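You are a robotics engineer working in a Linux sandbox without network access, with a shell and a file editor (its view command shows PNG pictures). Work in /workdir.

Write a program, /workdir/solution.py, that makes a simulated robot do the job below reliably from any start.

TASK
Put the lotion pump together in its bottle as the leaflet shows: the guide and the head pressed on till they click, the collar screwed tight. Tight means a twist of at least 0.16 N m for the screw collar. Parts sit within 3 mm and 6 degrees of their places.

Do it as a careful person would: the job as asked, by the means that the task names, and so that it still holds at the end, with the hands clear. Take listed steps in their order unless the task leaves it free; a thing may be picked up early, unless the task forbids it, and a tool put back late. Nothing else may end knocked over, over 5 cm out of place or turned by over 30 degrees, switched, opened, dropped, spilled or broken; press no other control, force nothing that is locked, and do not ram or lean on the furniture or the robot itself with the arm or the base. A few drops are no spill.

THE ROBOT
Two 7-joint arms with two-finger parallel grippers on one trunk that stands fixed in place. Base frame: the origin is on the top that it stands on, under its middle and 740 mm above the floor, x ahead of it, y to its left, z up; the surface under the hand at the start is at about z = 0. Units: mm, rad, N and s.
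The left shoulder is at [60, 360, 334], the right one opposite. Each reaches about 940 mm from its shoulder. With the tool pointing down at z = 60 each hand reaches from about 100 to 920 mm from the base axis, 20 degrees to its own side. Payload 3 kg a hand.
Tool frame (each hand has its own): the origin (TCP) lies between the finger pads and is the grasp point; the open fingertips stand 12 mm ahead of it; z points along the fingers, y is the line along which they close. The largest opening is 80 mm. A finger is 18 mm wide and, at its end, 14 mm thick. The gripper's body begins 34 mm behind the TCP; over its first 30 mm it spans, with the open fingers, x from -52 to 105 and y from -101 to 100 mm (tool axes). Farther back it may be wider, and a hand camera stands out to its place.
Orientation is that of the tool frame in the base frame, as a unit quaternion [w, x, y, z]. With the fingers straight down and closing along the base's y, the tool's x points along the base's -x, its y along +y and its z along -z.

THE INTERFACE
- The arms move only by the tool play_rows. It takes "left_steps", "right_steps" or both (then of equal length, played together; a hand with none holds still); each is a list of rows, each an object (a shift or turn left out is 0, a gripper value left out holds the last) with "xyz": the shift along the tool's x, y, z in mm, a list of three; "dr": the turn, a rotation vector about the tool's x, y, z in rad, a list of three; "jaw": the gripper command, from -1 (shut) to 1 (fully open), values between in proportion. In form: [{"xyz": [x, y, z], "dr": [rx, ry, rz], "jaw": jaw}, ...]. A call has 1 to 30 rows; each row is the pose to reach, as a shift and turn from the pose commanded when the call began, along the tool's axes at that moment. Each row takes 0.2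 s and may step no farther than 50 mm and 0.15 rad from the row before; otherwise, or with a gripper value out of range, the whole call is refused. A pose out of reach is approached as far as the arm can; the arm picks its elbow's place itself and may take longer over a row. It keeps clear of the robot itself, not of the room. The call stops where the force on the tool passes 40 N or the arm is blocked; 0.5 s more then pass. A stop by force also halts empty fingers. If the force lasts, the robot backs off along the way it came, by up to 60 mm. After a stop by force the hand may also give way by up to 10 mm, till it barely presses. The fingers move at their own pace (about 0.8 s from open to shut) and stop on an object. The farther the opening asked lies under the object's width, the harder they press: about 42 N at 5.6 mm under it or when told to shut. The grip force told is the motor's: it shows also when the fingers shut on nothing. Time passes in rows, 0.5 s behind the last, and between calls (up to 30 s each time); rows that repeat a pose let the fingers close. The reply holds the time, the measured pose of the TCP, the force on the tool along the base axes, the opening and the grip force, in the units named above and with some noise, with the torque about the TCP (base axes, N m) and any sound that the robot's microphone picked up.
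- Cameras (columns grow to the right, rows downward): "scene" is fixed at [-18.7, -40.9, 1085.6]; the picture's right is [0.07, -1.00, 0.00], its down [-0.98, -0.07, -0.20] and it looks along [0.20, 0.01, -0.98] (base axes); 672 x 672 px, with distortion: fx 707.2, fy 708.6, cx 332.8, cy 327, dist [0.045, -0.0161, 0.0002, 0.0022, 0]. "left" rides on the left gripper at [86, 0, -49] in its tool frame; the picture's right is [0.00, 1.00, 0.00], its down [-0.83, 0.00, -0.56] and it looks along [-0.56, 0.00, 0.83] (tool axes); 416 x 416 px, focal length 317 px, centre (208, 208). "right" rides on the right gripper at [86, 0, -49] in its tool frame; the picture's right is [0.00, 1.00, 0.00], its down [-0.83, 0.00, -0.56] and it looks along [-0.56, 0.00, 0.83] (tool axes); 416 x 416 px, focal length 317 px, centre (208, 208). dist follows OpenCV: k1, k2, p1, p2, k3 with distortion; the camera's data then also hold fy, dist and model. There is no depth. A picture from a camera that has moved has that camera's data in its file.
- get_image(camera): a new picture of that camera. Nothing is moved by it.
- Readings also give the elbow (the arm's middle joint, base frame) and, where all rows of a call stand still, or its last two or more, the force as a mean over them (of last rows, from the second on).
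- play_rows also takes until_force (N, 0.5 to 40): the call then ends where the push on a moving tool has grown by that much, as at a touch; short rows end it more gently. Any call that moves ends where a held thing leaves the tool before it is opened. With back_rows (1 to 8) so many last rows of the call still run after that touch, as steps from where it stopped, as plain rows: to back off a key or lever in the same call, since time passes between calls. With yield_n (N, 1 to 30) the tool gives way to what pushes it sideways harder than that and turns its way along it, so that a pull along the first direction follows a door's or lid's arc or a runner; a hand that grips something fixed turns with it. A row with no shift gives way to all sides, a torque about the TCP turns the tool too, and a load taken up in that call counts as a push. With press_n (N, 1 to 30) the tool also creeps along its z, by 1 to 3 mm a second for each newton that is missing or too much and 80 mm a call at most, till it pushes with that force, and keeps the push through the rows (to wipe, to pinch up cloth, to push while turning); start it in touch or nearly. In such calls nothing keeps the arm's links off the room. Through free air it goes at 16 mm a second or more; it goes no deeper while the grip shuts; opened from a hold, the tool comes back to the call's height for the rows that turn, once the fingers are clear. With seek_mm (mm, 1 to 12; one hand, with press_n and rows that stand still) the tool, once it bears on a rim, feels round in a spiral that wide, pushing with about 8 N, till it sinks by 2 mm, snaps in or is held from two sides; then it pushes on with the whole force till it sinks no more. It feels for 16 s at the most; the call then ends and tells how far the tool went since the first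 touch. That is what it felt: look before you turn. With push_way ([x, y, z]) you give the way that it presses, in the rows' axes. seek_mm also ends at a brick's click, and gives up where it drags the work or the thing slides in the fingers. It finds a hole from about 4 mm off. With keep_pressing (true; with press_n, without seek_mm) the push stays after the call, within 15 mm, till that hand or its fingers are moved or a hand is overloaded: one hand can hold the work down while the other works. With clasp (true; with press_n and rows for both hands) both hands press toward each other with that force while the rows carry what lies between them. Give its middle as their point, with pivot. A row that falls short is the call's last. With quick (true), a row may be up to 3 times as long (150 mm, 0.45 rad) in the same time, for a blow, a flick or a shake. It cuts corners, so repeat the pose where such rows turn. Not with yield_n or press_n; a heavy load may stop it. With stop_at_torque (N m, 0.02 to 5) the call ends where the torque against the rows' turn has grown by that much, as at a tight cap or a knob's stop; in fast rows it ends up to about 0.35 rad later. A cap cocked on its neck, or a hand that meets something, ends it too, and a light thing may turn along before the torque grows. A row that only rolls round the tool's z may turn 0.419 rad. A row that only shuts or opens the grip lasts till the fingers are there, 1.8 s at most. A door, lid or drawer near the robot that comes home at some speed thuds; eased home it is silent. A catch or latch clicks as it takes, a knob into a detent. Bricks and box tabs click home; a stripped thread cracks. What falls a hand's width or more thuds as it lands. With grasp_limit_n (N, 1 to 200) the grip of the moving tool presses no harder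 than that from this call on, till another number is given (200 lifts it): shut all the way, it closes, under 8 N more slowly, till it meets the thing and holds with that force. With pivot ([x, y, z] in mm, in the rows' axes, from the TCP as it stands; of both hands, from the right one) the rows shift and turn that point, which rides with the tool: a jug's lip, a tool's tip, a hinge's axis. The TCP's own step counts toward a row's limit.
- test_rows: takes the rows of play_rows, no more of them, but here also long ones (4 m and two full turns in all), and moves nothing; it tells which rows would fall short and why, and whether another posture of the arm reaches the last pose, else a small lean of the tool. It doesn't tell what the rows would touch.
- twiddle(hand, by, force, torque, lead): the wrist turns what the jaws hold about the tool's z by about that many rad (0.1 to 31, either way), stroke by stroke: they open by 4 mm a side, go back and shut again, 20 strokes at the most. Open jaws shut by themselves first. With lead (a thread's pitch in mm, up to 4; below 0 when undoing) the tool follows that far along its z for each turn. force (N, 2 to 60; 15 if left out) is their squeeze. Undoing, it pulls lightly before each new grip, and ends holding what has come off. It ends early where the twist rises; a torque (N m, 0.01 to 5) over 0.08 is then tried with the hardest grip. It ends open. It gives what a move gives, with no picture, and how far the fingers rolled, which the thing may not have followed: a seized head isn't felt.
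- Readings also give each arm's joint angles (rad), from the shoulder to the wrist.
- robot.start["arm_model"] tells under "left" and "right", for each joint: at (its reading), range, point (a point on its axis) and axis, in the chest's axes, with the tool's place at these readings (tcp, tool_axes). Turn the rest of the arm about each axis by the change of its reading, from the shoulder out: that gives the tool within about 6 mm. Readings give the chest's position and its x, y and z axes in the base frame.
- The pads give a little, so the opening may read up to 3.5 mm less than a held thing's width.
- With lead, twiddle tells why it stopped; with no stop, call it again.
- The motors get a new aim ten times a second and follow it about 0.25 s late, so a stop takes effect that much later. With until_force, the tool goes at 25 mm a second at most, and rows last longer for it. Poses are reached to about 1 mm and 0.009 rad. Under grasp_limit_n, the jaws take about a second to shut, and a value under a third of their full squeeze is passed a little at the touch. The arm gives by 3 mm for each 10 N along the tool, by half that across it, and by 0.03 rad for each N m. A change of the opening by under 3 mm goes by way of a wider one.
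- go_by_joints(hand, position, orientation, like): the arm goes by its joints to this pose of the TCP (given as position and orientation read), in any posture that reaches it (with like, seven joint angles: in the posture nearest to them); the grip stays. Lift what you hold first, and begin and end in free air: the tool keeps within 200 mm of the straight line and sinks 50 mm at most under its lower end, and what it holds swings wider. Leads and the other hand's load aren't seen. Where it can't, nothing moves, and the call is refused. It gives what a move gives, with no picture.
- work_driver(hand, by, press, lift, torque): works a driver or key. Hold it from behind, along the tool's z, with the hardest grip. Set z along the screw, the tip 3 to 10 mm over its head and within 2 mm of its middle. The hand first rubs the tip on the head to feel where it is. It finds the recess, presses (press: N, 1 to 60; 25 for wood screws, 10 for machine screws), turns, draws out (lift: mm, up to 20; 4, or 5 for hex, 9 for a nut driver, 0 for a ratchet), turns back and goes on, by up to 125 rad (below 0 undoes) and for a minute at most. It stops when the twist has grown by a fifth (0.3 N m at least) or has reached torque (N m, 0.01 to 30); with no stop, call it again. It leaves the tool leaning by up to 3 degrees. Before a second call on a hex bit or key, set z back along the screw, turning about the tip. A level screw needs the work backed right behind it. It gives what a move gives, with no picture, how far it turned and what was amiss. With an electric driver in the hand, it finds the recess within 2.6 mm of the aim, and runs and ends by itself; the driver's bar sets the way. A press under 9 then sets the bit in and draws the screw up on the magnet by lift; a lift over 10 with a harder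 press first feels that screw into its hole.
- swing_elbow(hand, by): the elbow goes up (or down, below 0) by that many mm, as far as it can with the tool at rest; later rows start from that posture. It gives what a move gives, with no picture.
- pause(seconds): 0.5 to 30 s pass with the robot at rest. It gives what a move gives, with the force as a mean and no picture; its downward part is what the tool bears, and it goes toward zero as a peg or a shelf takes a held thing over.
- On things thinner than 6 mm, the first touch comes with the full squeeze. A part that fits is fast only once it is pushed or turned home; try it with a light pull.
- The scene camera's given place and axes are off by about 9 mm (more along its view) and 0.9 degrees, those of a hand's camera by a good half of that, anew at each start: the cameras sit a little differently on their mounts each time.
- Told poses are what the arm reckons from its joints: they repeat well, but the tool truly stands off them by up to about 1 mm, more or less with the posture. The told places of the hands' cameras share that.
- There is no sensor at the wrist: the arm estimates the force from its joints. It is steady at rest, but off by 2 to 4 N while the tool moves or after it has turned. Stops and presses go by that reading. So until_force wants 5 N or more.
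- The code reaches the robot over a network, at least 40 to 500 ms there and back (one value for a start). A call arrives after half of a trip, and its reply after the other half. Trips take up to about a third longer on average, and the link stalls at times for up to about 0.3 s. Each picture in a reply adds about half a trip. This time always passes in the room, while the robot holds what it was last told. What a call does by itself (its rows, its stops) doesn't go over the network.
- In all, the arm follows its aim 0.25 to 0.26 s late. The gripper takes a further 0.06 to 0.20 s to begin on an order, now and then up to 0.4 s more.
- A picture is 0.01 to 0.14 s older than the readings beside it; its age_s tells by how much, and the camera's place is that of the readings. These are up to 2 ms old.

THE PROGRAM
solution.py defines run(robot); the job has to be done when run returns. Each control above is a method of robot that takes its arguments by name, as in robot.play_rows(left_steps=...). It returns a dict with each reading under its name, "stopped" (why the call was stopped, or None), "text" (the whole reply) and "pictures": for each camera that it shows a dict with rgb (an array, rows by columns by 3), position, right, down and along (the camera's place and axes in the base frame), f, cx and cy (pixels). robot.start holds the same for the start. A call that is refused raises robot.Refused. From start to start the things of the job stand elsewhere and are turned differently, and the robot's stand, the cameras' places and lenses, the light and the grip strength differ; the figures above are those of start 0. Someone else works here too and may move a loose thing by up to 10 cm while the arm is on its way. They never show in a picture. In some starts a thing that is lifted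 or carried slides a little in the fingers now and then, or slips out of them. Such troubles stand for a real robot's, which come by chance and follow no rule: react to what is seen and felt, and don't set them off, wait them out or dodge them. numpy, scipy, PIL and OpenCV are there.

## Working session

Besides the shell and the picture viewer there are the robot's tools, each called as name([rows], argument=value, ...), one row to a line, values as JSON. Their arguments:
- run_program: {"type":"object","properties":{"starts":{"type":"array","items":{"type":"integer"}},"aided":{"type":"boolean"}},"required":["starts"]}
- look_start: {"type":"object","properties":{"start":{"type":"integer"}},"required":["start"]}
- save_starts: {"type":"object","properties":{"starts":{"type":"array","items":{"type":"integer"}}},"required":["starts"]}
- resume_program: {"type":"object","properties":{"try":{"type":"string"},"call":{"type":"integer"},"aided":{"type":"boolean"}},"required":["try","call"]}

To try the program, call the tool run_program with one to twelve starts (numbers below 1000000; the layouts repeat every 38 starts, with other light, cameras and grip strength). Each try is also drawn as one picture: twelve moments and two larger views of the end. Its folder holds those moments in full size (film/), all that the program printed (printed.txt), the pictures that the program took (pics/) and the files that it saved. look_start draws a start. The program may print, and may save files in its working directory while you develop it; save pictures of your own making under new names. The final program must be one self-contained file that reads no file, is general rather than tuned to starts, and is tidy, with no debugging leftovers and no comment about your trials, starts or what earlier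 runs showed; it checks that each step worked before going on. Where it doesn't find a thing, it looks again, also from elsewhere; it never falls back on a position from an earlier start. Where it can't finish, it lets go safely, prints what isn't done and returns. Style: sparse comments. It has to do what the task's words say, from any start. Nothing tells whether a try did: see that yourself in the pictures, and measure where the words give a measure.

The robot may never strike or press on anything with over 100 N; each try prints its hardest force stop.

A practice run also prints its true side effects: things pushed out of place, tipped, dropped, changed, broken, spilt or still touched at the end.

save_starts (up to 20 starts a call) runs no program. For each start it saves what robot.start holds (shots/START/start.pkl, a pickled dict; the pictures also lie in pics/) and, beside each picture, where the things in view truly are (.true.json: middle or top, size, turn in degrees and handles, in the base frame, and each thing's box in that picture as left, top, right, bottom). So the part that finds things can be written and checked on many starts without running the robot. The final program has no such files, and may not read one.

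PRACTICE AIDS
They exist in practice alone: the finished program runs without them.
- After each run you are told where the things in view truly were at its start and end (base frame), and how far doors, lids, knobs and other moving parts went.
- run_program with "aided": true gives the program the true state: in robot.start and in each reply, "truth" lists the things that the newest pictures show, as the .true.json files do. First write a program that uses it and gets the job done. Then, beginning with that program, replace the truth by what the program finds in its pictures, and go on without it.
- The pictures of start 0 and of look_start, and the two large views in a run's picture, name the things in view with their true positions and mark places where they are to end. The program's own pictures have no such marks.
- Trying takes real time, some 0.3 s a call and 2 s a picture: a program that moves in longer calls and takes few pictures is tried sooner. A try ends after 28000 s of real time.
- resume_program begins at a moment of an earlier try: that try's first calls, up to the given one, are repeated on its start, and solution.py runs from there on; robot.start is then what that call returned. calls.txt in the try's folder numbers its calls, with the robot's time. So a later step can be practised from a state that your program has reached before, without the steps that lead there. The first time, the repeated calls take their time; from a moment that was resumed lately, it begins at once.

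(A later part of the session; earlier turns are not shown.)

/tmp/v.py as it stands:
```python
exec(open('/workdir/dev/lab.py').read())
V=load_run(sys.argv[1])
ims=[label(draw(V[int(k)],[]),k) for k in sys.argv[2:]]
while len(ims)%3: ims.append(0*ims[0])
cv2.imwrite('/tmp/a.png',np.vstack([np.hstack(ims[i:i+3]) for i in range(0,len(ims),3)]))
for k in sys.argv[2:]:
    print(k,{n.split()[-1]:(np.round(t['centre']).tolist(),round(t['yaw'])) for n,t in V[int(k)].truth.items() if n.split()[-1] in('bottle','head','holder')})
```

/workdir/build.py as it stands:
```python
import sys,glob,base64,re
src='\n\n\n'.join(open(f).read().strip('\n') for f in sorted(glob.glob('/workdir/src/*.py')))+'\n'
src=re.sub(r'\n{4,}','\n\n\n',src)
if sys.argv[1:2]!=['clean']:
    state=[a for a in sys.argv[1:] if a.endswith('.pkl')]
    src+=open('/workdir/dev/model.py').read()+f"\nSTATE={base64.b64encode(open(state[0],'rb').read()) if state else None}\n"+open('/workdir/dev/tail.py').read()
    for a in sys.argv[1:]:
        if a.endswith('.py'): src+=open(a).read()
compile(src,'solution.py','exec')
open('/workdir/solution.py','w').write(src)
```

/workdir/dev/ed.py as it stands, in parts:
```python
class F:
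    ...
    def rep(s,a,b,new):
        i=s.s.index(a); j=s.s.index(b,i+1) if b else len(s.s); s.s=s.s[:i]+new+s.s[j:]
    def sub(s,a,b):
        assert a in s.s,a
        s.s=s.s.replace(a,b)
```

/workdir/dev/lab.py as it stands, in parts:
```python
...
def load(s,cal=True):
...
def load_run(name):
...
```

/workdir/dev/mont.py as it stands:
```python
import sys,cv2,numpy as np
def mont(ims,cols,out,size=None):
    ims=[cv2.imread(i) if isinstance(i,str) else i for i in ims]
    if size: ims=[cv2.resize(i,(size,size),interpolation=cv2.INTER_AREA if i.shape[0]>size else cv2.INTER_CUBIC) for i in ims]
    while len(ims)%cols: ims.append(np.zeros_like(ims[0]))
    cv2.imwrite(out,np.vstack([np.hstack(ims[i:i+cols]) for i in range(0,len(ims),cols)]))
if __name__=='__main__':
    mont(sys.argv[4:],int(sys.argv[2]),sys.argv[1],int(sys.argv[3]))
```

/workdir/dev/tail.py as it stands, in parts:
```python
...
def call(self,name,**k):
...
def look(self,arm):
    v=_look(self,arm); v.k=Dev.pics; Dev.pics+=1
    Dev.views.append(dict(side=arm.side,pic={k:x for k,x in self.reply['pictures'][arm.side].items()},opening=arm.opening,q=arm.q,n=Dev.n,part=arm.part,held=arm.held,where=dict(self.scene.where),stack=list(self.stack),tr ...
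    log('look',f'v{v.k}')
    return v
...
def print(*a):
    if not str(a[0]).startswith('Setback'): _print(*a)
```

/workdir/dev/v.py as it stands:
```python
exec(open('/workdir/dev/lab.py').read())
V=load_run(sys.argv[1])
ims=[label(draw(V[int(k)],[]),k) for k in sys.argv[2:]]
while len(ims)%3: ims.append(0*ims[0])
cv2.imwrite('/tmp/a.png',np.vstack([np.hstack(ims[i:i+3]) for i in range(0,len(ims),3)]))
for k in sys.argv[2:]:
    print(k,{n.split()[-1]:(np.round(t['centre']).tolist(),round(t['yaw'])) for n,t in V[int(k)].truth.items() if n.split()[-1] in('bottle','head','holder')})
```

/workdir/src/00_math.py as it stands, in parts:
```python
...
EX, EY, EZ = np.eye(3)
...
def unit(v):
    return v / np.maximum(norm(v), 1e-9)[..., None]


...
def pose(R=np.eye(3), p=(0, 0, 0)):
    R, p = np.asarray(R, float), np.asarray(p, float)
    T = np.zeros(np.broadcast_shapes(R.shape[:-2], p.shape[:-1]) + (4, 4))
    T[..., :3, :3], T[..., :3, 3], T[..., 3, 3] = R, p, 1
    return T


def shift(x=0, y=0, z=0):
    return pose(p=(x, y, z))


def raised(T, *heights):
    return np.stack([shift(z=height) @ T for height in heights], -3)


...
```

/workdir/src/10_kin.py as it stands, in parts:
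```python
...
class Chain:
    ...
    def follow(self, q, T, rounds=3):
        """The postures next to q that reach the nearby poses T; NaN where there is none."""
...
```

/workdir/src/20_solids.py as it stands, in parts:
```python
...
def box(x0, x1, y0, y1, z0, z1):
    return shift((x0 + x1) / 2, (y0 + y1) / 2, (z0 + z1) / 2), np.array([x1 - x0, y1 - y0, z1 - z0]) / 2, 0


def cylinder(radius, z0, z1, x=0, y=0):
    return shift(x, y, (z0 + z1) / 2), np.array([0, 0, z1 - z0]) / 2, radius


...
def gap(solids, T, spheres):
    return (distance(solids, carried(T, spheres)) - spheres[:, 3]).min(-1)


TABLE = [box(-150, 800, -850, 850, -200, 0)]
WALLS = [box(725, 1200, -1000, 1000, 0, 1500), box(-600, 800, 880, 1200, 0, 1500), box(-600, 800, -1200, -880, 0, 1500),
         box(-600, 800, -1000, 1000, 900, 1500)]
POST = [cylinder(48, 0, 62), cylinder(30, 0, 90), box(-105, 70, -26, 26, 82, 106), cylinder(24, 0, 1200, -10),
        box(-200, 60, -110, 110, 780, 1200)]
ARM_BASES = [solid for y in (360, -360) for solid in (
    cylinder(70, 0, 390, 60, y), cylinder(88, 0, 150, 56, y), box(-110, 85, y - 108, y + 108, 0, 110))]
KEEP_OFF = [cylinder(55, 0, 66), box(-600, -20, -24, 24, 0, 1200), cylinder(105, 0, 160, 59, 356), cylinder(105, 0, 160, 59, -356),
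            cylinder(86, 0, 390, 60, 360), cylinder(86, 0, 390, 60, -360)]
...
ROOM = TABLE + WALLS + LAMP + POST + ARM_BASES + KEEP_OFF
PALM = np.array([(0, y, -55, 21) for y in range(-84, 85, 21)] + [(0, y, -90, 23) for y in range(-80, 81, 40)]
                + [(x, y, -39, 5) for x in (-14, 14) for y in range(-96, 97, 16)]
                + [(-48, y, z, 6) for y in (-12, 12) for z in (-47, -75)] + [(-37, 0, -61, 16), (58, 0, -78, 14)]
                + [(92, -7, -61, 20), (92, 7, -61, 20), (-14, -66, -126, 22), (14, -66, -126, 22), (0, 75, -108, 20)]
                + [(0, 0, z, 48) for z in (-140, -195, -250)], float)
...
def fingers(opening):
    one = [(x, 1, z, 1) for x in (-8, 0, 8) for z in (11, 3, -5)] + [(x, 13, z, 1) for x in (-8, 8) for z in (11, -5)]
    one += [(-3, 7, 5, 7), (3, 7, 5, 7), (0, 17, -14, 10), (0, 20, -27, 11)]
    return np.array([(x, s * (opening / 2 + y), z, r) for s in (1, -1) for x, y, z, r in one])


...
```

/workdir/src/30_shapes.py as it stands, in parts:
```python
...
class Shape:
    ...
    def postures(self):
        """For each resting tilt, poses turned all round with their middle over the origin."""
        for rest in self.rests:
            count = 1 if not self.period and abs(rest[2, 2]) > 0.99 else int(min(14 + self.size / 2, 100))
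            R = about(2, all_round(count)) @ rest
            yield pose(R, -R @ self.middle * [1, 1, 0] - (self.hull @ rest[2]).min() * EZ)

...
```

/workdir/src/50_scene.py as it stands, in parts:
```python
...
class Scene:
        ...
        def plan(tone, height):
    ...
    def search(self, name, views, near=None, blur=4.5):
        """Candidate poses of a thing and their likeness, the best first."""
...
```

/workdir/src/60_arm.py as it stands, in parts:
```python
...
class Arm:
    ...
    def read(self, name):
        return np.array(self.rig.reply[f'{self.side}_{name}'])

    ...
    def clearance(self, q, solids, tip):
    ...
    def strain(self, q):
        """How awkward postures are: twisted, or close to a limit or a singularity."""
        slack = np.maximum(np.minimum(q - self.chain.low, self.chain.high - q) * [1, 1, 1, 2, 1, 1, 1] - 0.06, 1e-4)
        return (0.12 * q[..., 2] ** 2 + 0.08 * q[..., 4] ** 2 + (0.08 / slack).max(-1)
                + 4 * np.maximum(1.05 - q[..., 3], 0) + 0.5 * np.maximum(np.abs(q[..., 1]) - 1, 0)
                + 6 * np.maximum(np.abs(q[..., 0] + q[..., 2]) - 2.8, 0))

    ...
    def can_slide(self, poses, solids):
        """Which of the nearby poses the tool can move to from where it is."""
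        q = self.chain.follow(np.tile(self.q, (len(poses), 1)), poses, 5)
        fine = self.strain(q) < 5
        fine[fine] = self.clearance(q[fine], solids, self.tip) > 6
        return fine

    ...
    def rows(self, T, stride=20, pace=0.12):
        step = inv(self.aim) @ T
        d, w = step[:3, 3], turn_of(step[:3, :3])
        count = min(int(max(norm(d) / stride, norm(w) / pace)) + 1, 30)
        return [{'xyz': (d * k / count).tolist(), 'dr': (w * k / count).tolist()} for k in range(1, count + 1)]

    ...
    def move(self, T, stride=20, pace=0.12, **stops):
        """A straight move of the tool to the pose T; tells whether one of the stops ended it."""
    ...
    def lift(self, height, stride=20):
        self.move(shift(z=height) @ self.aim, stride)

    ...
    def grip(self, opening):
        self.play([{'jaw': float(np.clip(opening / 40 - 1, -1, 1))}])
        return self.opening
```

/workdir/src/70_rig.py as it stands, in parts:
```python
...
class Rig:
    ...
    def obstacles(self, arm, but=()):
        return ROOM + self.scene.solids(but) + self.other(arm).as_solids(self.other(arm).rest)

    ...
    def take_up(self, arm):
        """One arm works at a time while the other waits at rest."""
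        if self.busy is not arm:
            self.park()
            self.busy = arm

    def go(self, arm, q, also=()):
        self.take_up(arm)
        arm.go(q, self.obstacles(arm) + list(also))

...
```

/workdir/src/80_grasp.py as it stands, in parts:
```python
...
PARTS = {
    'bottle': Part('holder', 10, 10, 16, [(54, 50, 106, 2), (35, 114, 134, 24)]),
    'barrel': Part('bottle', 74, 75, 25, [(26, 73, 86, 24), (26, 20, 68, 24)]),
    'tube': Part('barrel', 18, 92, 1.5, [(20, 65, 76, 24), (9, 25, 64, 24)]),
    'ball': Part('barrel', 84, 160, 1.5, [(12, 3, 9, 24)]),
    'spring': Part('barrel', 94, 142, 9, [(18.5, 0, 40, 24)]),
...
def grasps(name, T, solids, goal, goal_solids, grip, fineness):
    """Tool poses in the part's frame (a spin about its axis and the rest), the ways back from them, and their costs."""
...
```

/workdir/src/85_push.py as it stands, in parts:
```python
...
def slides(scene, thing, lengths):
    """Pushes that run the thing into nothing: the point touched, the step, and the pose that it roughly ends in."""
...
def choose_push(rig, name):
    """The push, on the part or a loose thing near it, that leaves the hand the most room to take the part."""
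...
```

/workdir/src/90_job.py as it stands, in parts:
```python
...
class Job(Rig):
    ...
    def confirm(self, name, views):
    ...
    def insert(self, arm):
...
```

View /tmp/a.png

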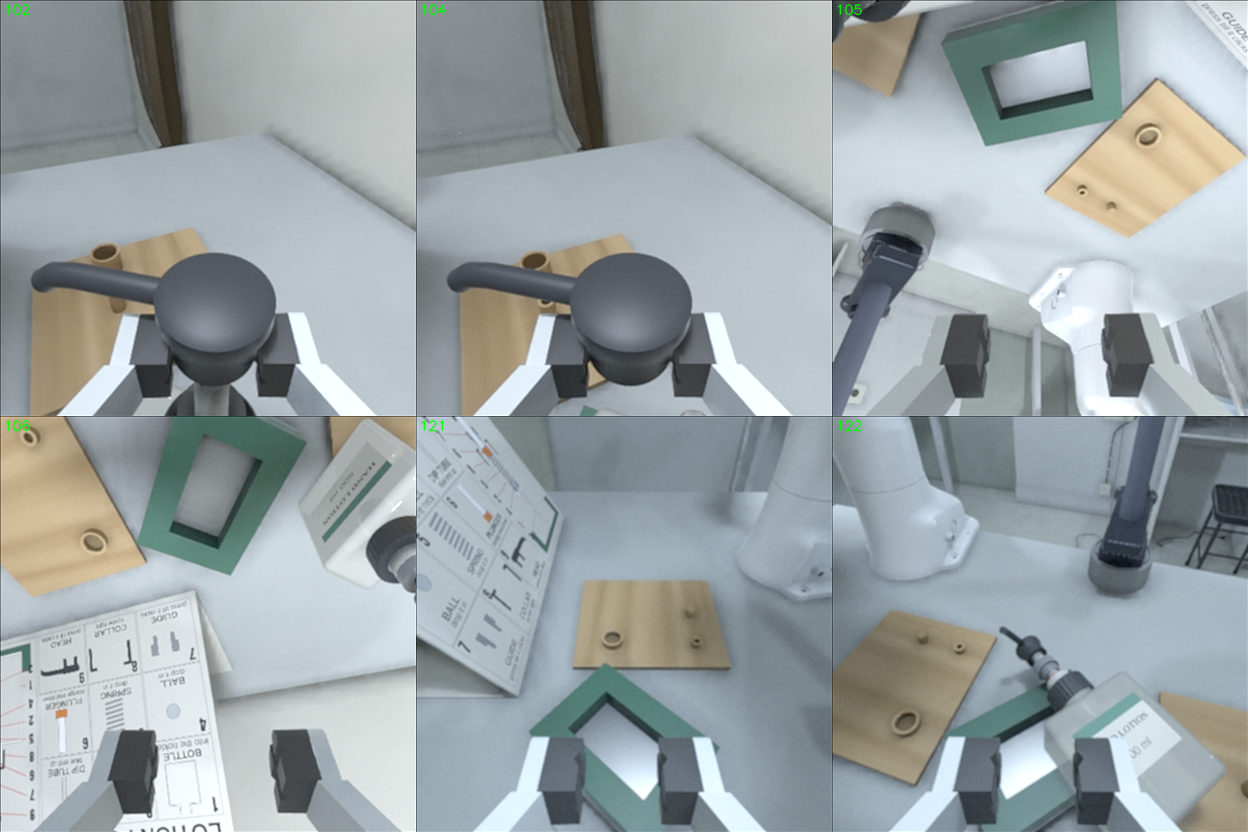

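View /tmp/m36.png

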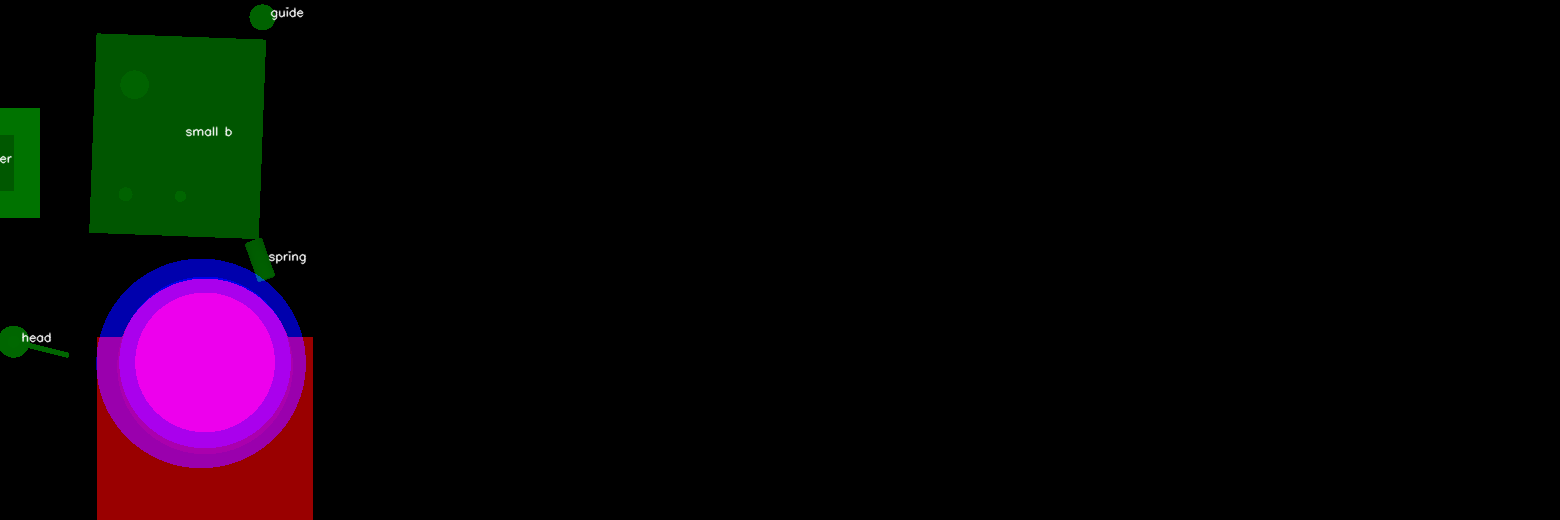

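```bash
cd /workdir && grep -v ' \. ' runs/040_start36/log.txt | awk '$1>=150 && $1<=170' | cut -c1-200; python3 dev/v.py 040_36 50 51 52
```

```text
 151  236.4     look v48
 151  236.4     = find_stack [v46,v47,v48] -> True
 151  236.4   = take_aim -> True
 151  236.4       ball err[-0.7  0.1  3. ] z[175.0, 187.0] age0 | barrel err[ 0.1 -0.1  1.7] z[74.0, 160.0] age0 held T[-7.6 -0.  13.4]tilt157.4
 153  239.6   feed right T[ 257.5 -119.   177. ]tilt157.4 5
 154  241.0   = feed -> True
 154  241.0   let_go right
 156  243.6 verify ball
 158  244.9   look v49
 158  244.9   = find_stack [v49] -> True
 158  244.9 VER ball [1.99,0]
 158  244.9 fetch spring
 158  244.9   locate spring
 158  244.9     inspect spring T[ 144.4 -420.9    9.6]tilt90.5
 160  247.3       look v50
 162  249.3       look v51
 162  249.3     = inspect -> [0.24,T[ 143.9 -420.9    8.9]tilt90.0]
 162  249.3   = locate -> True
 162  249.3       spring err[-0.8  0.3 -0.1] z[-2.0, 21.0] age0
 162  249.3   make_room spring
 162  249.3     TROUBLE make_room there is no way to take the spring
 162  249.3 recover
 163  263.2 fetch spring
 163  263.2   locate spring
 163  263.2     inspect spring T[ 143.9 -420.9    8.9]tilt90.0
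 165  265.3       look v52
 167  267.3       look v53
 167  267.3     = inspect -> [0.19,T[ 143.7 -421.1    9.1]tilt90.0]
 167  267.3   = locate -> True
 167  267.3       spring err[-1.   0.2  0.1] z[-2.0, 21.0] age0
 167  267.3   make_room spring
 167  267.3     TROUBLE make_room there is no way to take the spring
 167  267.3 recover
 168  279.9 fetch spring
 168  279.9   locate spring
 168  279.9     inspect spring T[ 143.7 -421.1    9.1]tilt90.0
 170  281.9       look v54
50 {'holder': ([260.0, -120.0, 19.0], -90), 'bottle': ([259.0, -119.0, 77.0], -90), 'head': ([75.0, -189.0, 12.0], -104)}
51 {'holder': ([260.0, -120.0, 19.0], -90), 'bottle': ([259.0, -119.0, 77.0], -90), 'head': ([75.0, -189.0, 12.0], -104)}
52 {'holder': ([260.0, -120.0, 19.0], -90), 'bottle': ([259.0, -119.0, 77.0], -90), 'head': ([75.0, -189.0, 12.0], -104)}
```

View /tmp/a.png

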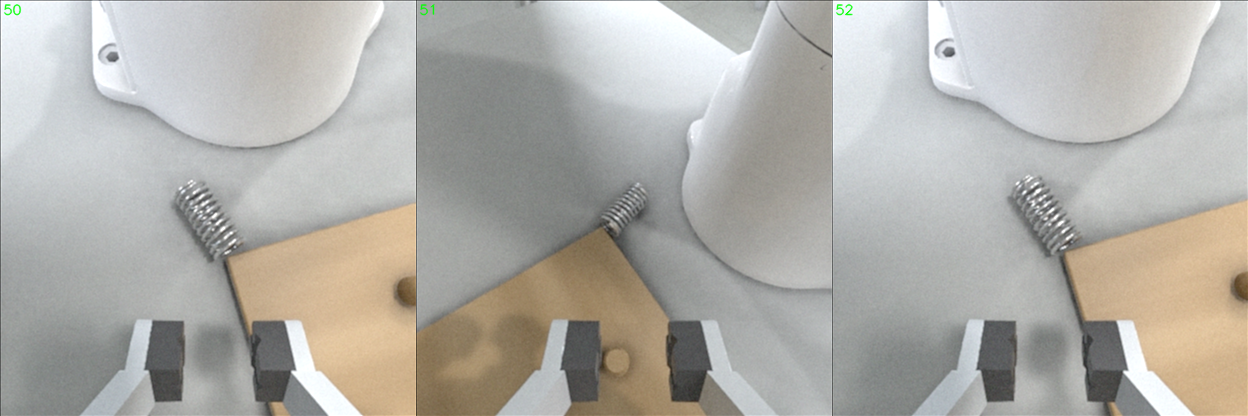

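```bash
cd /workdir && cat dev/why.py; cat > /tmp/w.py <<'E'
exec(open('/workdir/dev/lab.py').read())
class R_: Refused=ZeroDivisionError
r=R_(); r.start=pickle.load(open('/workdir/shots/36/start.pkl','rb')); job=Job(r)
V=load_run('040_36'); job.scene.where=V.raw[52]['where']; job.stack=V.raw[52]['stack']; name='spring'
T=job.scene.where[name]
solids=ROOM+job.scene.solids([name])
for lab,sol in (('all',solids),('nokeep',TABLE+WALLS+POST+ARM_BASES+job.scene.solids([name]))):
    spins,G,ways,costs=grasps(name,T,sol,T,[],PARTS[name].grips[0],3)
    tools=T@spins@G
    print(lab,len(G))
    for arm in job.arms:
        q,i=arm.chain.postures(tools)
        st=arm.strain(q); cl=arm.clearance(q,sol,fingers(29))
        print(arm.side,len(set(i)),len(set(i[st<4])),len(set(i[(st<4)&(cl>.7)])))
        for k in sorted(set(i)):
            m=i==k; b=np.argmin(st[m]+10*(cl[m]<.7))
            if st[m][b]<6: print('  ',tools[k][:3,2],tools[k][:3,0],tools[k][:3,3],st[m][b].round(1),cl[m][b].round(1),costs[k].round(1),q[m][b])
E
python3 /tmp/w.py | cut -c1-170 | awk '/^(all|nokeep|left|right)/{print;n=0;next} n++%4==0' | head -70
```

```text
exec(open('/workdir/dev/lab.py').read())
class R_:
    Refused=ZeroDivisionError
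for a in sys.argv[1:]:
    s,target=a.split(':')
    r=R_(); r.start=pickle.load(open(f'/workdir/shots/0/start.pkl','rb')); job=Job(r)
    if '_' in s:
        target,k=(target+'@-1').split('@')[:2]; x=load_run(s).raw[int(k)]; W=job.scene.where=x['where']; job.stack=x['stack']; name=target; T=W[name]
    else:
        W=job.scene.where=pickle.load(open(f'/workdir/data/ref{s}.pkl','rb'))
        for name in PARTS:
            if name==target: break
            W[name]=job.seat(name); job.stack.append(name)
        T=job.scene.rested(name,W[name])
    if not SHAPES[name].period: T=W[name]=T@pose(about(2,-np.arctan2(T[2,0],T[2,1]+1e-3)))
    print('=====',s,name,T[:3,3],T[:3,2],'holder',W['holder'][:3,3], {n:round(float(distance(placed(X,SHAPES[n].solids),apply(T,SHAPES[name].hull)).min()),1) for n,X in W.items() if n!=name and distance(placed(X,SHAPES[n].solids),apply(T,SHAPES[name].hull)).min()<60})
    goals,rise=job.goals(name); solids=ROOM+job.scene.solids([name]); below=TABLE+job.scene.solids(set(SHAPES)-set(job.stack))
    for grip in PARTS[name].grips:
        spins,G,ways,costs=grasps(name,T,solids,shift(z=500),TABLE,grip,3)
        print(grip,'grasps',len(G),'table only',len(grasps(name,T,TABLE,shift(z=500),TABLE,grip,3)[0]))
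        if not len(G): continue
        tools=T@spins@G; tip=fingers(grip[0]+SPARE)
        if len(G)<8:
            for t in tools: print('   ',t[:3,3],t[:3,2],t[:3,0])
        paths = np.stack([shift(z=lift) @ tools @ pose(p=back * ways) for lift, back in ((0, 50), (0, 22), (0, 0), (8, 0), (8, 40))], 1)
        for arm in job.arms:
            ob=job.obstacles(arm,[name])
            q,i=arm.chain.postures(tools); ok=arm.strain(q)<4; cl=arm.clearance(q,ob,tip)>0.7
            print('  ',arm.side,'ik',len(set(i)),'unstrained',len(set(i[ok])),'clear',len(set(i[ok&cl])),'path',[int((arm.plan(paths[:,:k],ob,tip)[1]<9).sum()) for k in range(1,6)],
                  'bring',int((arm.plan(raised((goals@np.unique(G,axis=0)[:,None]).reshape(-1,4,4),rise+18,rise/2,0),ob,tip,keep=3)[1]<9).sum()))
all 0
left 0 0 0
right 0 0 0
nokeep 5
left 5 5 3
   [-0.68 -0.18 -0.71] [-0.68 -0.18  0.71] [ 178.69 -411.78   18.87] 1.6 3.0 2.4 [1.12 1.38 0.33 0.77 0.5  1.16 1.21]
   [-0.21  0.03 -0.98] [ 0.94  0.26 -0.19] [ 178.87 -412.46   16.84] 2.1 -53.8 2.1 [ 1.32  1.37  0.15  0.64  0.06  1.21 -1.55]
right 5 5 5
   [-0.68 -0.18 -0.71] [-0.68 -0.18  0.71] [ 178.69 -411.78   18.87] 0.6 0.8 2.4 [-1.45  0.62  0.97  2.91 -1.09  1.12  0.49]
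   [-0.21  0.03 -0.98] [ 0.94  0.26 -0.19] [ 178.87 -412.46   16.84] 0.8 1.1 2.1 [-0.33  0.4   0.24  2.87  2.48 -0.13  0.31]
```

```bash
cd /workdir && cat dev/pushes.py; cat > /tmp/w.py <<'E'
exec(open('/workdir/dev/lab.py').read())
class R_: Refused=ZeroDivisionError
r=R_(); r.start=pickle.load(open('/workdir/shots/36/start.pkl','rb')); job=Job(r)
V=load_run('040_36'); job.scene.where=V.raw[52]['where']; job.stack=V.raw[52]['stack']; name='spring'
T=job.scene.where[name]
for t,s,e in slides(job.scene,name,(45,)): print(t,s,e[:3,3],e[:3,2], bool(plan_push(job,name,t,s,e)))
_p=plan_push
def plan_push(*a):
    r=_p(*a); print('try',a[1],a[2],a[3],bool(r)); return r
choose_push(job,name)
E
python3 /tmp/w.py | cut -c1-170 | head -70
```

```text
exec(open('/workdir/dev/plan.py').read().split('for a in sys')[0])
src=open('/workdir/src/85_push.py').read()
src=src[:src.index("    pushes = (plan_push")]+'''    print(name,'now',now,len(options),[len(G) for G,_ in hands]); k=0
    for gain,*o in sorted(options,key=lambda o:-o[0]):
        p=plan_push(rig,*o); k+=1
        if gain<0: break
        if 1: print(f'  {gain:.1f}',o[0],o[1].round(),o[2].round(),o[3][:3,2].round(1),DBG[-1],p and round(p.cost,1))
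'''
src=src.replace("    costs = attitude(pose(R))","    DBG.append(room.max().round(1))\n    costs = attitude(pose(R))"); DBG=[]
exec(src)
for a in sys.argv[1:]:
    s,name=a.split(':')
    r=R_(); r.start=pickle.load(open(f'/workdir/shots/{s}/start.pkl','rb')); job=Job(r); W=job.scene.where=pickle.load(open(f'/workdir/data/ref{s}.pkl','rb'))
    for n in PARTS:
        if n==name: break
        W[n]=job.seat(n); job.stack.append(n)
    W[name]=job.scene.rested(name,W[name]); choose_push(job,name)
[ 177.9  -402.43    8.87] [-38.97 -22.5    0.  ] [ 113.85 -454.43    8.87] [ 0.81  0.59 -0.  ] False
[ 154.22 -408.6     8.87] [-22.5  -38.97   0.  ] [ 147.25 -451.64    8.87] [-0.64  0.76 -0.  ] False
[ 147.72 -410.29    8.87] [ -0. -45.   0.] [ 158.86 -456.89    8.87] [-0.45  0.89 -0.  ] False
[ 180.62 -403.31    8.87] [-38.97 -22.5    0.  ] [ 108.25 -449.14    8.87] [ 0.91  0.41 -0.  ] False
[ 161.96 -406.58    8.87] [-22.5  -38.97   0.  ] [ 146.89 -467.38    8.87] [ 0.08  1.   -0.  ] False
[ 155.47 -408.27    8.87] [ -0. -45.   0.] [ 166.72 -466.18    8.87] [-0.15  0.99 -0.  ] False
[ 150.67 -409.52    8.87] [ 22.5  -38.97   0.  ] [ 180.07 -459.77    8.87] [ 0.22  0.97 -0.  ] False
[ 181.17 -405.44    8.87] [-38.97 -22.5    0.  ] [ 104.88 -443.36    8.87] [ 0.97  0.25 -0.  ] False
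[ 169.7  -404.56    8.87] [-22.5  -38.97   0.  ] [ 121.35 -459.83    8.87] [ 0.97  0.25 -0.  ] False
[ 163.21 -406.26    8.87] [ -0. -45.   0.] [ 143.85 -465.86    8.87] [ 0.97  0.25 -0.  ] False
[ 158.41 -407.51    8.87] [ 22.5  -38.97   0.  ] [ 166.35 -459.83    8.87] [ 0.97  0.25 -0.  ] False
[ 170.95 -423.36    8.87] [ 0. 45.  0.] [ 165.54 -405.02    8.87] [-0.15  0.99 -0.  ] False
[ 177.44 -402.55    8.87] [-22.5  -38.97   0.  ] [ 116.69 -441.01    8.87] [ 0.97 -0.25 -0.  ] False
[ 170.95 -404.24    8.87] [ -0. -45.   0.] [ 143.93 -432.5     8.87] [ 0.66 -0.75 -0.  ] False
[ 166.15 -405.49    8.87] [ 22.5  -38.97   0.  ] [ 171.04 -423.88    8.87] [ 0.35 -0.94 -0.  ] False
[ 183.49 -420.09    8.87] [-22.5   38.97   0.  ] [ 149.6  -419.09    8.87] [ 0.06  1.   -0.  ] False
[ 181.54 -406.85    8.87] [-22.5  -38.97   0.  ] [ 125.79 -423.21    8.87] [ 0.77 -0.64 -0.  ] True
[ 178.69 -402.22    8.87] [ -0. -45.   0.] [ 150.75 -419.29    8.87] [ 0.52 -0.85 -0.  ] False
try spring [ 166.15 -405.49    8.87] [ 22.5  -38.97   0.  ] False
try spring [ 158.41 -407.51    8.87] [ 22.5  -38.97   0.  ] False
try spring [ 150.67 -409.52    8.87] [ 35.   -60.62   0.  ] False
try spring [ 159.54 -407.21    8.87] [ 60.62 -35.     0.  ] False
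try spring [ 170.95 -404.24    8.87] [ -0. -70.   0.] False
try spring [ 170.95 -404.24    8.87] [ -0. -45.   0.] False
try spring [ 166.15 -405.49    8.87] [ 12.5  -21.65   0.  ] False
try spring [ 163.21 -406.26    8.87] [ -0. -70.   0.] False
try spring [ 178.69 -402.22    8.87] [ -0. -45.   0.] False
try spring [ 173.89 -403.47    8.87] [ 12.5  -21.65   0.  ] False
try spring [ 170.95 -404.24    8.87] [ -0. -25.   0.] False
try spring [ 163.21 -406.26    8.87] [ -0. -45.   0.] False
try spring [ 163.21 -406.26    8.87] [ -0. -25.   0.] False
try spring [ 155.47 -408.27    8.87] [ -0. -70.   0.] False
try spring [ 178.69 -402.22    8.87] [ -0. -70.   0.] False
try spring [ 178.69 -402.22    8.87] [ -0. -25.   0.] False
try spring [ 177.44 -402.55    8.87] [-35.   -60.62   0.  ] False
try spring [ 181.54 -406.85    8.87] [-35.   -60.62   0.  ] False
```

```bash
cd /workdir && ls runs/040_start36/*.pkl; ls dev; grep -h "test " runs/*/log.txt | grep -v "every row" | cut -c1-200 | sort | uniq | head -20
```

```text
runs/040_start36/state_127_ball.pkl
runs/040_start36/state_158_spring.pkl
runs/040_start36/state_163_spring.pkl
runs/040_start36/state_168_spring.pkl
runs/040_start36/state_173_spring.pkl
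runs/040_start36/state_178_spring.pkl
runs/040_start36/state_183_spring.pkl
runs/040_start36/state_188_spring.pkl
runs/040_start36/state_193_spring.pkl
runs/040_start36/state_40_bottle.pkl
runs/040_start36/state_69_barrel.pkl
runs/040_start36/state_99_tube.pkl
runs/040_start36/views.pkl
aimov.py
base.py
bore.py
cal1.py
cal2.py
cal3.py
close.py
collect.py
cover.py
crops.py
det.py
det2.py
detb.py
ed.py
feeds.py
fitshape.py
flip.py
gauge.py
handov.py
inhand.py
lab.py
m1.py
map.py
model.py
mont.py
mv.py
old_solution.py
ov.py
ov2.py
par.sh
phys1.py
phys2.py
phys3.py
phys_base.py
plan.py
probe.py
probe2.py
probe3.py
probe4.py
pushes.py
rect.py
rect2.py
rect3.py
ref.py
round.py
routes.py
sec.sh
slide.py
strip.py
sum.py
survey.py
survey.txt
survey2.py
t1.py
t2.py
t3.py
t4.py
tail.py
tex.py
tones.py
top.py
v.py
var.py
why.py
```

```bash
cd /workdir && cat dev/probe4.py | head -40; cat dev/ed.py
```

```text
def run(robot):
    job=Job(robot); job.wake(); rng=np.random.default_rng(1); out=[]
    for arm,yaw,lean in ((job.arms[0],-1,0.8),(job.arms[0],0.5,0.3),(job.arms[1],1.3,0.4)):
        T0=pose(pointing(yaw,lean),[300,-30,260])
        q,c=arm.plan([[T0]],job.obstacles(arm)+UNSEEN,arm.tip); job.go(arm,q[0],UNSEEN)
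        aim=arm.chain.tool(q[0]); rec=[]
        def to(p,n=1,tag='',**k):
            d=aim[:3,:3].T@(p-aim[:3,3]); r=arm.play([{'xyz':(d*i/n).tolist()} for i in range(1,n+1)],**k); aim[:3,3]=p
            rec.append((tag,*(arm.T[:3,3]-p),bool(r['stopped'])))
        for i in range(10):
            p=T0[:3,3]+np.r_[rng.normal(0,1,2),0]
            to(p+6*EZ,1,'up'); to(p+3*EZ,2,'mid',until_force=6); to(p,2,'down',until_force=6)
        for i in range(6):
            p=T0[:3,3]+np.r_[rng.normal(0,1,2),0]
            to(p+20*EZ,1,'UP'); to(p,10,'DOWN',until_force=6); to(p,5,'wait')
        out.append(rec)
    pickle.dump(out,open('rec.pkl','wb'))
class F:
    def __init__(s,n):
        import glob; s.p=(glob.glob(f'/workdir/src/{n}*.py') or [n])[0]; s.s=open(s.p).read()
    def __enter__(s): return s
    def __exit__(s,t,*a):
        if t is None: open(s.p,'w').write(s.s)
    def rep(s,a,b,new):
        i=s.s.index(a); j=s.s.index(b,i+1) if b else len(s.s); s.s=s.s[:i]+new+s.s[j:]
    def sub(s,a,b):
        assert a in s.s,a
        s.s=s.s.replace(a,b)
```

```bash
cd /workdir && cat > dev/probe5.py <<'E'

def _run(robot):
    job=Job(robot); name='spring'; T=job.scene.where[name]
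    sol=TABLE+WALLS+POST+ARM_BASES
    spins,G,ways,costs=grasps(name,T,sol,T,[],PARTS[name].grips[0],1)
    tools=T@spins@G; tip=fingers(29.5)
    print(len(G))
    for arm in job.arms[::-1]:
        job.take_up(arm); arm.grip(29.5)
        paths=np.stack([tools@pose(p=b*ways) for b in (50,22,0)],1)
        q,c=arm.plan(paths,sol,tip)
        c[arm.clearance(q,job.obstacles(arm),tip)<3]=np.inf
        for k in np.argsort(c+costs)[:7]:
            if c[k]==np.inf: break
            try: job.go(arm,q[k])
            except Trouble: continue
            P=tools[k]@shift(*-14*ways[k])
            t=job.call('test_rows',**{f'{arm.side}_steps':arm.rows(P,2.2)})['text']
            import re
            m=re.search(r'\d+',t); n=int(m[0]) if m else 30
            X=tools[k]@shift(*(50-64*n/30)*ways[k])
            print(arm.side,tools[k][:3,2].round(2).tolist(),round(tools[k][2,0],1),'back',round(50-64*n/30),'keep gap',gap(KEEP_OFF,X,tip).round(),gap(KEEP_OFF,X,PALM).round(),t[:90] if k%3==0 else '')
E
python3 build.py runs/040_start36/state_163_spring.pkl dev/probe5.py
```

```text
(no output)
```

resume_program(try="040_start36", call=163, aided=true)

```text
start 36: the program ran to its end; ended at 301 s after 24 calls; force stops 0; side effects: none; picture: runs/041_start36/film.png
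truly, at the start (base frame, mm): bottle holder middle [260.0, -120.0, 19.0], turned -90.0 degrees; oblong lotion bottle middle [304.0, 252.0, 67.0], turned -139.0 degrees; pump barrel middle [489.0, 99.0, 16.0], turned 95.0 degrees; dip tube middle [245.0, 143.0, 47.0], turned -52.0 degrees; steel valve ball middle [464.0, -28.0, 6.0], turned 62.0 degrees; pump spring middle [164.0, -416.0, 9.0], turned 106.0 degrees; pump plunger middle [475.0, 25.0, 31.0], turned -144.0 degrees; stem guide middle [406.0, -417.0, 9.0], turned -19.0 degrees; screw collar middle [333.0, 7.0, 20.0], turned -120.0 degrees; pump head middle [75.0, -189.0, 12.0], turned -104.0 degrees; lotion pump leaflet middle [559.0, -400.0, 133.0], turned -84.0 degrees; small pump parts board middle [287.0, -333.0, 11.0], turned -92.0 degrees
truly, at the end (base frame, mm): bottle holder middle [260.0, -120.0, 19.0], turned -90.0 degrees; oblong lotion bottle middle [259.0, -119.0, 77.0], turned -90.0 degrees; pump barrel middle [259.0, -119.0, 117.0], turned -24.0 degrees; pump spring middle [164.0, -416.0, 9.0], turned 106.0 degrees; pump plunger middle [475.0, 25.0, 31.0], turned -144.0 degrees; stem guide middle [429.0, -462.0, 9.0], turned -19.0 degrees; pump head middle [75.0, -189.0, 12.0], turned -104.0 degrees; small pump parts board middle [287.0, -333.0, 11.0], turned -92.0 degrees; lotion pump leaflet middle [559.0, -400.0, 133.0], turned -84.0 degrees
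3
right [-0.68, -0.18, -0.71] 0.7 back -5 keep gap -3.0 -15.0 right hand would fall short: row 26, 27, 28, 29, 30 (row 26: the arm would meet the robot'
right [-0.19, -0.05, -0.98] -0.2 back 16 keep gap 13.0 -6.0 
right [-0.37, -0.1, -0.92] -0.4 back 16 keep gap 2.0 -5.0 
left [-0.68, -0.18, -0.71] 0.7 back -3 keep gap -2.0 -14.0 left hand would fall short: row 25, 26, 27, 28, 29, 30 (row 25: the arm would meet the rob
  24  300.4 END ball 32s real 0 pics
```

```bash
cd /workdir && python3 - <<'E'
import sys; sys.path.insert(0,'dev')
from ed import F
with F('20') as f:
    f.rep("KEEP_OFF =","LAMP =","""KEEP_OFF = [cylinder(55, 0, 66), box(-600, -20, -24, 24, 0, 1200)] + [solid for side in (1, -1) for solid in (
    cylinder(102, 0, 100, 59, 356 * side), cylinder(93, 0, 160, 59, 356 * side), cylinder(86, 0, 390, 60, 360 * side))]
""")
E
python3 dev/why.py 040_36:spring@52 040_36:spring@54 040_36:spring@56 36:spring
```

```text
===== 040_36 spring [ 143.85 -420.86    8.87] [ 0.97  0.25 -0.  ] holder [ 259.51 -120.19    0.65] {'small board': 0.7}
(18.5, 0, 40, 24) grasps 0 table only 46
===== 040_36 spring [ 143.68 -421.09    9.07] [0.97 0.26 0.  ] holder [ 259.51 -120.19    0.65] {'small board': 0.9}
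(18.5, 0, 40, 24) grasps 0 table only 54
===== 040_36 spring [ 143.76 -421.7     8.56] [0.96 0.27 0.  ] holder [ 259.51 -120.19    0.65] {'small board': 1.1}
(18.5, 0, 40, 24) grasps 0 table only 46
===== 36 spring [ 181.3  -408.42    9.15] [-0.93 -0.33  0.13] holder [ 259.97 -119.79    0.  ] {'small board': 1.6}
(18.5, 0, 40, 24) grasps 0 table only 128
```

```bash
cd /workdir && python3 - <<'E'
import sys; sys.path.insert(0,'dev')
from ed import F
with F('20') as f:
    f.rep("KEEP_OFF =","LAMP =","""KEEP_OFF = [cylinder(55, 0, 66), box(-600, -20, -24, 24, 0, 1200)] + [solid for side in (1, -1) for solid in (
    cylinder(102, 0, 100, 59, 356 * side), cylinder(86, 150, 390, 60, 360 * side))]
""")
E
python3 dev/why.py 040_36:spring@52 040_36:spring@54 040_36:spring@56 36:spring
```

```text
===== 040_36 spring [ 143.85 -420.86    8.87] [ 0.97  0.25 -0.  ] holder [ 259.51 -120.19    0.65] {'small board': 0.7}
(18.5, 0, 40, 24) grasps 1 table only 46
    [ 180.63 -411.28   18.87] [-0.68 -0.18 -0.71] [-0.68 -0.18  0.71]
   left ik 1 unstrained 1 clear 0 path [1, 1, 0, 0, 0] bring 17
   right ik 1 unstrained 1 clear 1 path [1, 1, 1, 1, 1] bring 15
===== 040_36 spring [ 143.68 -421.09    9.07] [0.97 0.26 0.  ] holder [ 259.51 -120.19    0.65] {'small board': 0.9}
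(18.5, 0, 40, 24) grasps 1 table only 54
    [ 180.36 -411.21   19.09] [-0.68 -0.18 -0.71] [-0.68 -0.18  0.71]
   left ik 1 unstrained 1 clear 0 path [1, 1, 0, 0, 0] bring 17
   right ik 1 unstrained 1 clear 1 path [1, 1, 1, 1, 1] bring 15
===== 040_36 spring [ 143.76 -421.7     8.56] [0.96 0.27 0.  ] holder [ 259.51 -120.19    0.65] {'small board': 1.1}
(18.5, 0, 40, 24) grasps 0 table only 46
===== 36 spring [ 181.3  -408.42    9.15] [-0.93 -0.33  0.13] holder [ 259.97 -119.79    0.  ] {'small board': 1.6}
(18.5, 0, 40, 24) grasps 1 table only 128
    [ 180.98 -409.46   19.29] [-0.65 -0.15 -0.75] [-0.69 -0.3   0.66]
   left ik 1 unstrained 1 clear 0 path [1, 1, 0, 0, 0] bring 0
   right ik 1 unstrained 1 clear 1 path [0, 0, 0, 0, 0] bring 0
```

```bash
cd /workdir && python3 - <<'E'
import sys; sys.path.insert(0,'dev')
from ed import F
with F('60') as f:
    f.rep("    def can_slide","    def route",'''    def can_slide(self, poses, solids):
        """Which of the nearby poses the tool can move to from where it is."""
        q = self.chain.follow(np.tile(self.q, (len(poses), 1)), poses, 5)
        fine = self.strain(q) < 5
        fine[fine] = self.clearance(q[fine], solids, self.tip) > 6
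        return fine

''')
    f.rep("    def withdraw","    def grip",'''    def rise(self, solids, most):
        heights = np.arange(15, most + 1, 15)
        self.lift((heights * np.cumprod(self.can_slide(raised(self.aim, *heights), solids))).max())
        self.haven = self.aim

    def withdraw(self, solids):
        """Takes the open hand away from a part: upward, or more along the fingers where they would catch on it."""
        ways = unit(np.linspace(EZ, -self.aim[:3, 2], 5))
        paths = pose(p=ways[:, None] * np.arange(5, 46, 2)[:, None]) @ self.aim
        room = gap(solids, paths, np.vstack([PALM, self.tip])).min(1)
        self.haven = paths[np.argmax(np.minimum(room, 3.5) + 2 * self.can_slide(paths[:, -1], solids)), -1]
        self.move(self.haven)
        self.rise(solids, 45)

''')
with F('90') as f:
    f.sub("arm.withdraw(self.obstacles(arm))","arm.rise(self.obstacles(arm), 90)")
    f.sub("arm.withdraw(self.obstacles(arm), 45)","arm.withdraw(self.obstacles(arm))")
    f.sub("""        self.go(arm, push.posture)
""","""        self.go(arm, push.posture)
        self.confirm(name, [self.look(arm)])
""")
E
awk '$1>=72 && $1<=150' runs/040_start5/log.txt | grep -v 'look\|l 1  \|r 1  ' | cut -c1-190 | head -70
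```

```text
  72  143.3     . l 1 jaw  [199.9 192.4 141. ] F [-0.6  0.4 -0.1] M [-0.13, 0.01, 0.04] o 45.6   
  73  144.9     . l 5   [199.2 192.2 230.6] F [-0.1 -1.  -1. ] M [0.07, 0.15, -0.16] o 45.6   
  73  144.9 verify bottle
  74  146.8   . go_by_joints l [308.7 228.8 194.2] dq 0.027 o 45.6  
  76  148.3   . go_by_joints l [308.5 229.7 284.7] dq 0.006 o 45.6  
  77  150.6   . go_by_joints l [235.   84.2 234.8] dq 0.036 o 45.6  
  78  151.5   . go_by_joints l [235.1  84.7 193.6] dq 0.041 o 45.6  
  79  151.5   = gauge bottle [v23,v24] T[199.4 193.1  10.1]tilt0.0 -> [0.66,T[199.2 193.5   9.4]tilt0.1]
  79  151.5   = find_stack [v23,v24] -> True
  79  151.5 VER bottle [2.19,-0.74]
  79  151.5 fetch barrel
  79  151.5   locate barrel
  79  151.5     inspect barrel T[227.7 481.6   9.2]tilt0.9
  80  154.1       . go_by_joints l [306.5 455.5 253.6] dq 0.065 o 45.6  
  81  155.6       . go_by_joints l [307.1 455.8 103.4] dq 0.016 o 45.6  
  83  157.9       . go_by_joints l [276.6 548.3 103.8] dq 0.01 o 45.6  
  84  157.9     = inspect -> [0.59,T[227.7 480.6   8.9]tilt0.0]
  84  157.9   = locate -> True
  84  157.9       barrel err[ 0.7  0.6 -0.1] z[9.0, 95.0] age0
  84  157.9   pick barrel Hold(1.3,left,w26,at[ 1.4  1.4 87.2],z[-0.59, -0.59, -0.56])
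  85  161.0     . l 1 jaw  [276.7 548.2 103.7] F [-2.3  2.1  0.7] M [-0.2, 0.05, 0.55] o 36.6   
  86  162.2     . go_by_joints l [261.2 508.1 124. ] dq 0.004 o 36.6  
  88  162.2     test every row is in reach
  89  164.9     . l 3  {'until_force': 10} [233.3 485.   99.5] F [ 0.6 -0.2  0.4] M [-0.11, 0.12, 0.12] o 36.6   
  91  166.1     . l 2   [229.8 482.3  96.9] F [-0.3  0.4  0. ] M [-0.16, 0.07, 0.13] o 36.6   
  92  167.1     . l 1 jaw  [229.9 482.4  97. ] F [-0.7  0.5  0. ] M [-0.16, 0.08, 0.1] o 25.2   
  93  168.1     . l 2   [229.8 482.1 104.8] F [ 0.   0.1 -0.7] M [-0.22, 0.15, -0.03] o 25.2   
  94  169.3     . l 3   [255.6 503.  127.2] F [0.7 0.3 0.2] M [0.07, 0.25, 0.02] o 25.2   
  94  169.3 = fetch -> left
  94  169.3 insert left
  94  169.3   hover left arr(24, 4, 4) 87.00 arr(24,)
  95  170.5     . go_by_joints l [255.3 503.2 167.2] dq 0.003 o 25.2  
  96  172.4     . go_by_joints l [201.  191.9 288.5] dq 0.031 o 24.6  
  97  173.4     . go_by_joints l [201.3 191.8 248.7] dq 0.03 o 24.6  
  97  173.4   = hover -> 18
  97  173.4   take_aim left
  99  174.9     . l 3   [245.1 166.6 248.8] F [ 0.8 -1.9  0.2] M [-0.05, 0.18, -0.26] o 24.6   
 101  176.5     . l 4   [175.9 148.3 248.9] F [ 2.4 -1.3  0.3] M [0.08, 0.15, -0.21] o 24.6   
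 102  176.5     = find_stack [v29,v30,v31] -> True
 102  176.5   = take_aim -> True
 102  176.5       barrel err[-1.4 -0.   2.3] z[161.0, 247.0] age0 | bottle err[ 0.8  0.2 -0.5] z[10.0, 144.0] age0 held T[-63.6   0.1  58.6]tilt131.8
 103  178.2   . l 3   [200.6 192.7 248.3] F [ 0.7 -3.1 -0.2] M [0.12, 0.1, -0.4] o 24.6   
 104  180.6   . l 16  {'until_force': 6} [200.7 192.7 231.3] F [0.9 1.6 0.7] M [-0.03, 0.11, 0.15] o 24.6 STOP row 9 (left hand) F as was asked; the co  
 104  180.6   feed left T[201.  192.7 161. ]tilt131.8 5
 105  181.7     . l 30  {'until_force': 6} [200.9 192.5 231.2] F [0.3 0.1 1.2] M [-0.11, -0.1, 0.13] o 24.6 STOP row 2 (left hand) F as was asked; the co  
 108  184.6     . l 30  {'until_force': 6} [200.2 193.5 231. ] F [0.2 0.  2.1] M [-0.2, -0.14, 0.09] o 24.6 STOP row 3 (left hand) F as was asked; the co  
 111  187.4     . l 30  {'until_force': 6} [201.4 191.5 231.3] F [0.4 0.  1.4] M [-0.12, -0.05, 0.02] o 24.6 STOP row 3 (left hand) F as was asked; the co  
 114  190.3     . l 30  {'until_force': 6} [201.6 193.7 231.3] F [0.6 0.5 2.3] M [-0.1, -0.11, 0.09] o 24.6 STOP row 3 (left hand) F as was asked; the co  
 117  193.4     . l 30  {'until_force': 6} [199.7 192.8 231. ] F [-0.6  0.3  1. ] M [0.05, -0.11, 0.02] o 24.6 STOP row 4 (left hand) F as was asked; the co  
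 117  193.4   = feed -> False
 118  194.6   . l 3   [200.7 192.1 247.6] F [-1.2 -0.5 -0.8] M [-0.03, -0.05, -0.01] o 24.6   
 118  194.6   hover left arr(24, 4, 4) 87.00 arr(24,)
 119  195.5     . go_by_joints l [200.8 192.2 247.6] dq 0.005 o 24.6  
 119  195.5   = hover -> 18
 119  195.5   take_aim left
 121  197.0     . l 3   [244.8 216.9 247.7] F [-0.5 -0.6  0.8] M [0.02, -0.23, -0.18] o 24.6   
 123  198.6     . l 4   [225.5 148.7 247.2] F [-1.3 -1.5 -1.6] M [0.16, 0.08, 0.01] o 24.6   
 124  198.6     = find_stack [v32,v33,v34] -> True
 124  198.6   = take_aim -> True
 124  198.6       barrel err[-3.6  2.   0.9] z[156.0, 249.0] age0 | bottle err[-0.2  0.2 -0.7] z[10.0, 144.0] age0 held T[-64.3   0.3  57.7]tilt131.0
 125  200.3   . l 3   [201.6 192.8 247.4] F [-0.3 -1.7 -0.9] M [0.2, 0.08, -0.05] o 24.6   
 126  202.6   . l 16  {'until_force': 6} [201.7 192.3 231. ] F [-0.3  0.2  1.8] M [-0.11, -0.12, 0.0] o 24.6 STOP row 9 (left hand) F as was asked; the co  
 126  202.6   feed left T[201.2 192.7 160.7]tilt131.0 9
 127  203.7     . l 30  {'until_force': 6} [201.8 192.1 231.1] F [0.  0.1 2.3] M [0.01, -0.14, 0.1] o 24.6 STOP row 2 (left hand) F as was asked; the co  
 130  206.7     . l 30  {'until_force': 6} [200.3 193.6 231. ] F [ 0.1 -0.3  2.2] M [-0.04, 0.02, 0.07] o 24.6 STOP row 4 (left hand) F as was asked; the co  
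 133  209.6     . l 30  {'until_force': 6} [201.6 191.5 231.2] F [ 0.1 -0.3  2.2] M [-0.11, -0.11, -0.07] o 24.6 STOP row 3 (left hand) F as was asked; the co  
 136  212.6     . l 30  {'until_force': 6} [201.8 193.7 231.1] F [-0.2  0.2  2.1] M [-0.19, -0.02, 0.06] o 24.6 STOP row 4 (left hand) F as was asked; the co  
 139  215.7     . l 30  {'until_force': 6} [199.7 192.3 230.7] F [ 0.1 -0.1  1.4] M [0.1, -0.01, -0.12] o 24.6 STOP row 4 (left hand) F as was asked; the co  
 142  218.6     . l 30  {'until_force': 6} [202.1 192.1 231.2] F [-0.5 -0.2  1.5] M [-0.15, -0.25, 0.1] o 24.6 STOP row 3 (left hand) F as was asked; the co  
 145  221.6     . l 30  {'until_force': 6} [201.4 194.6 230.9] F [0.8 0.1 1.8] M [0.12, 0.01, 0.04] o 24.6 STOP row 4 (left hand) F as was asked; the co  
```

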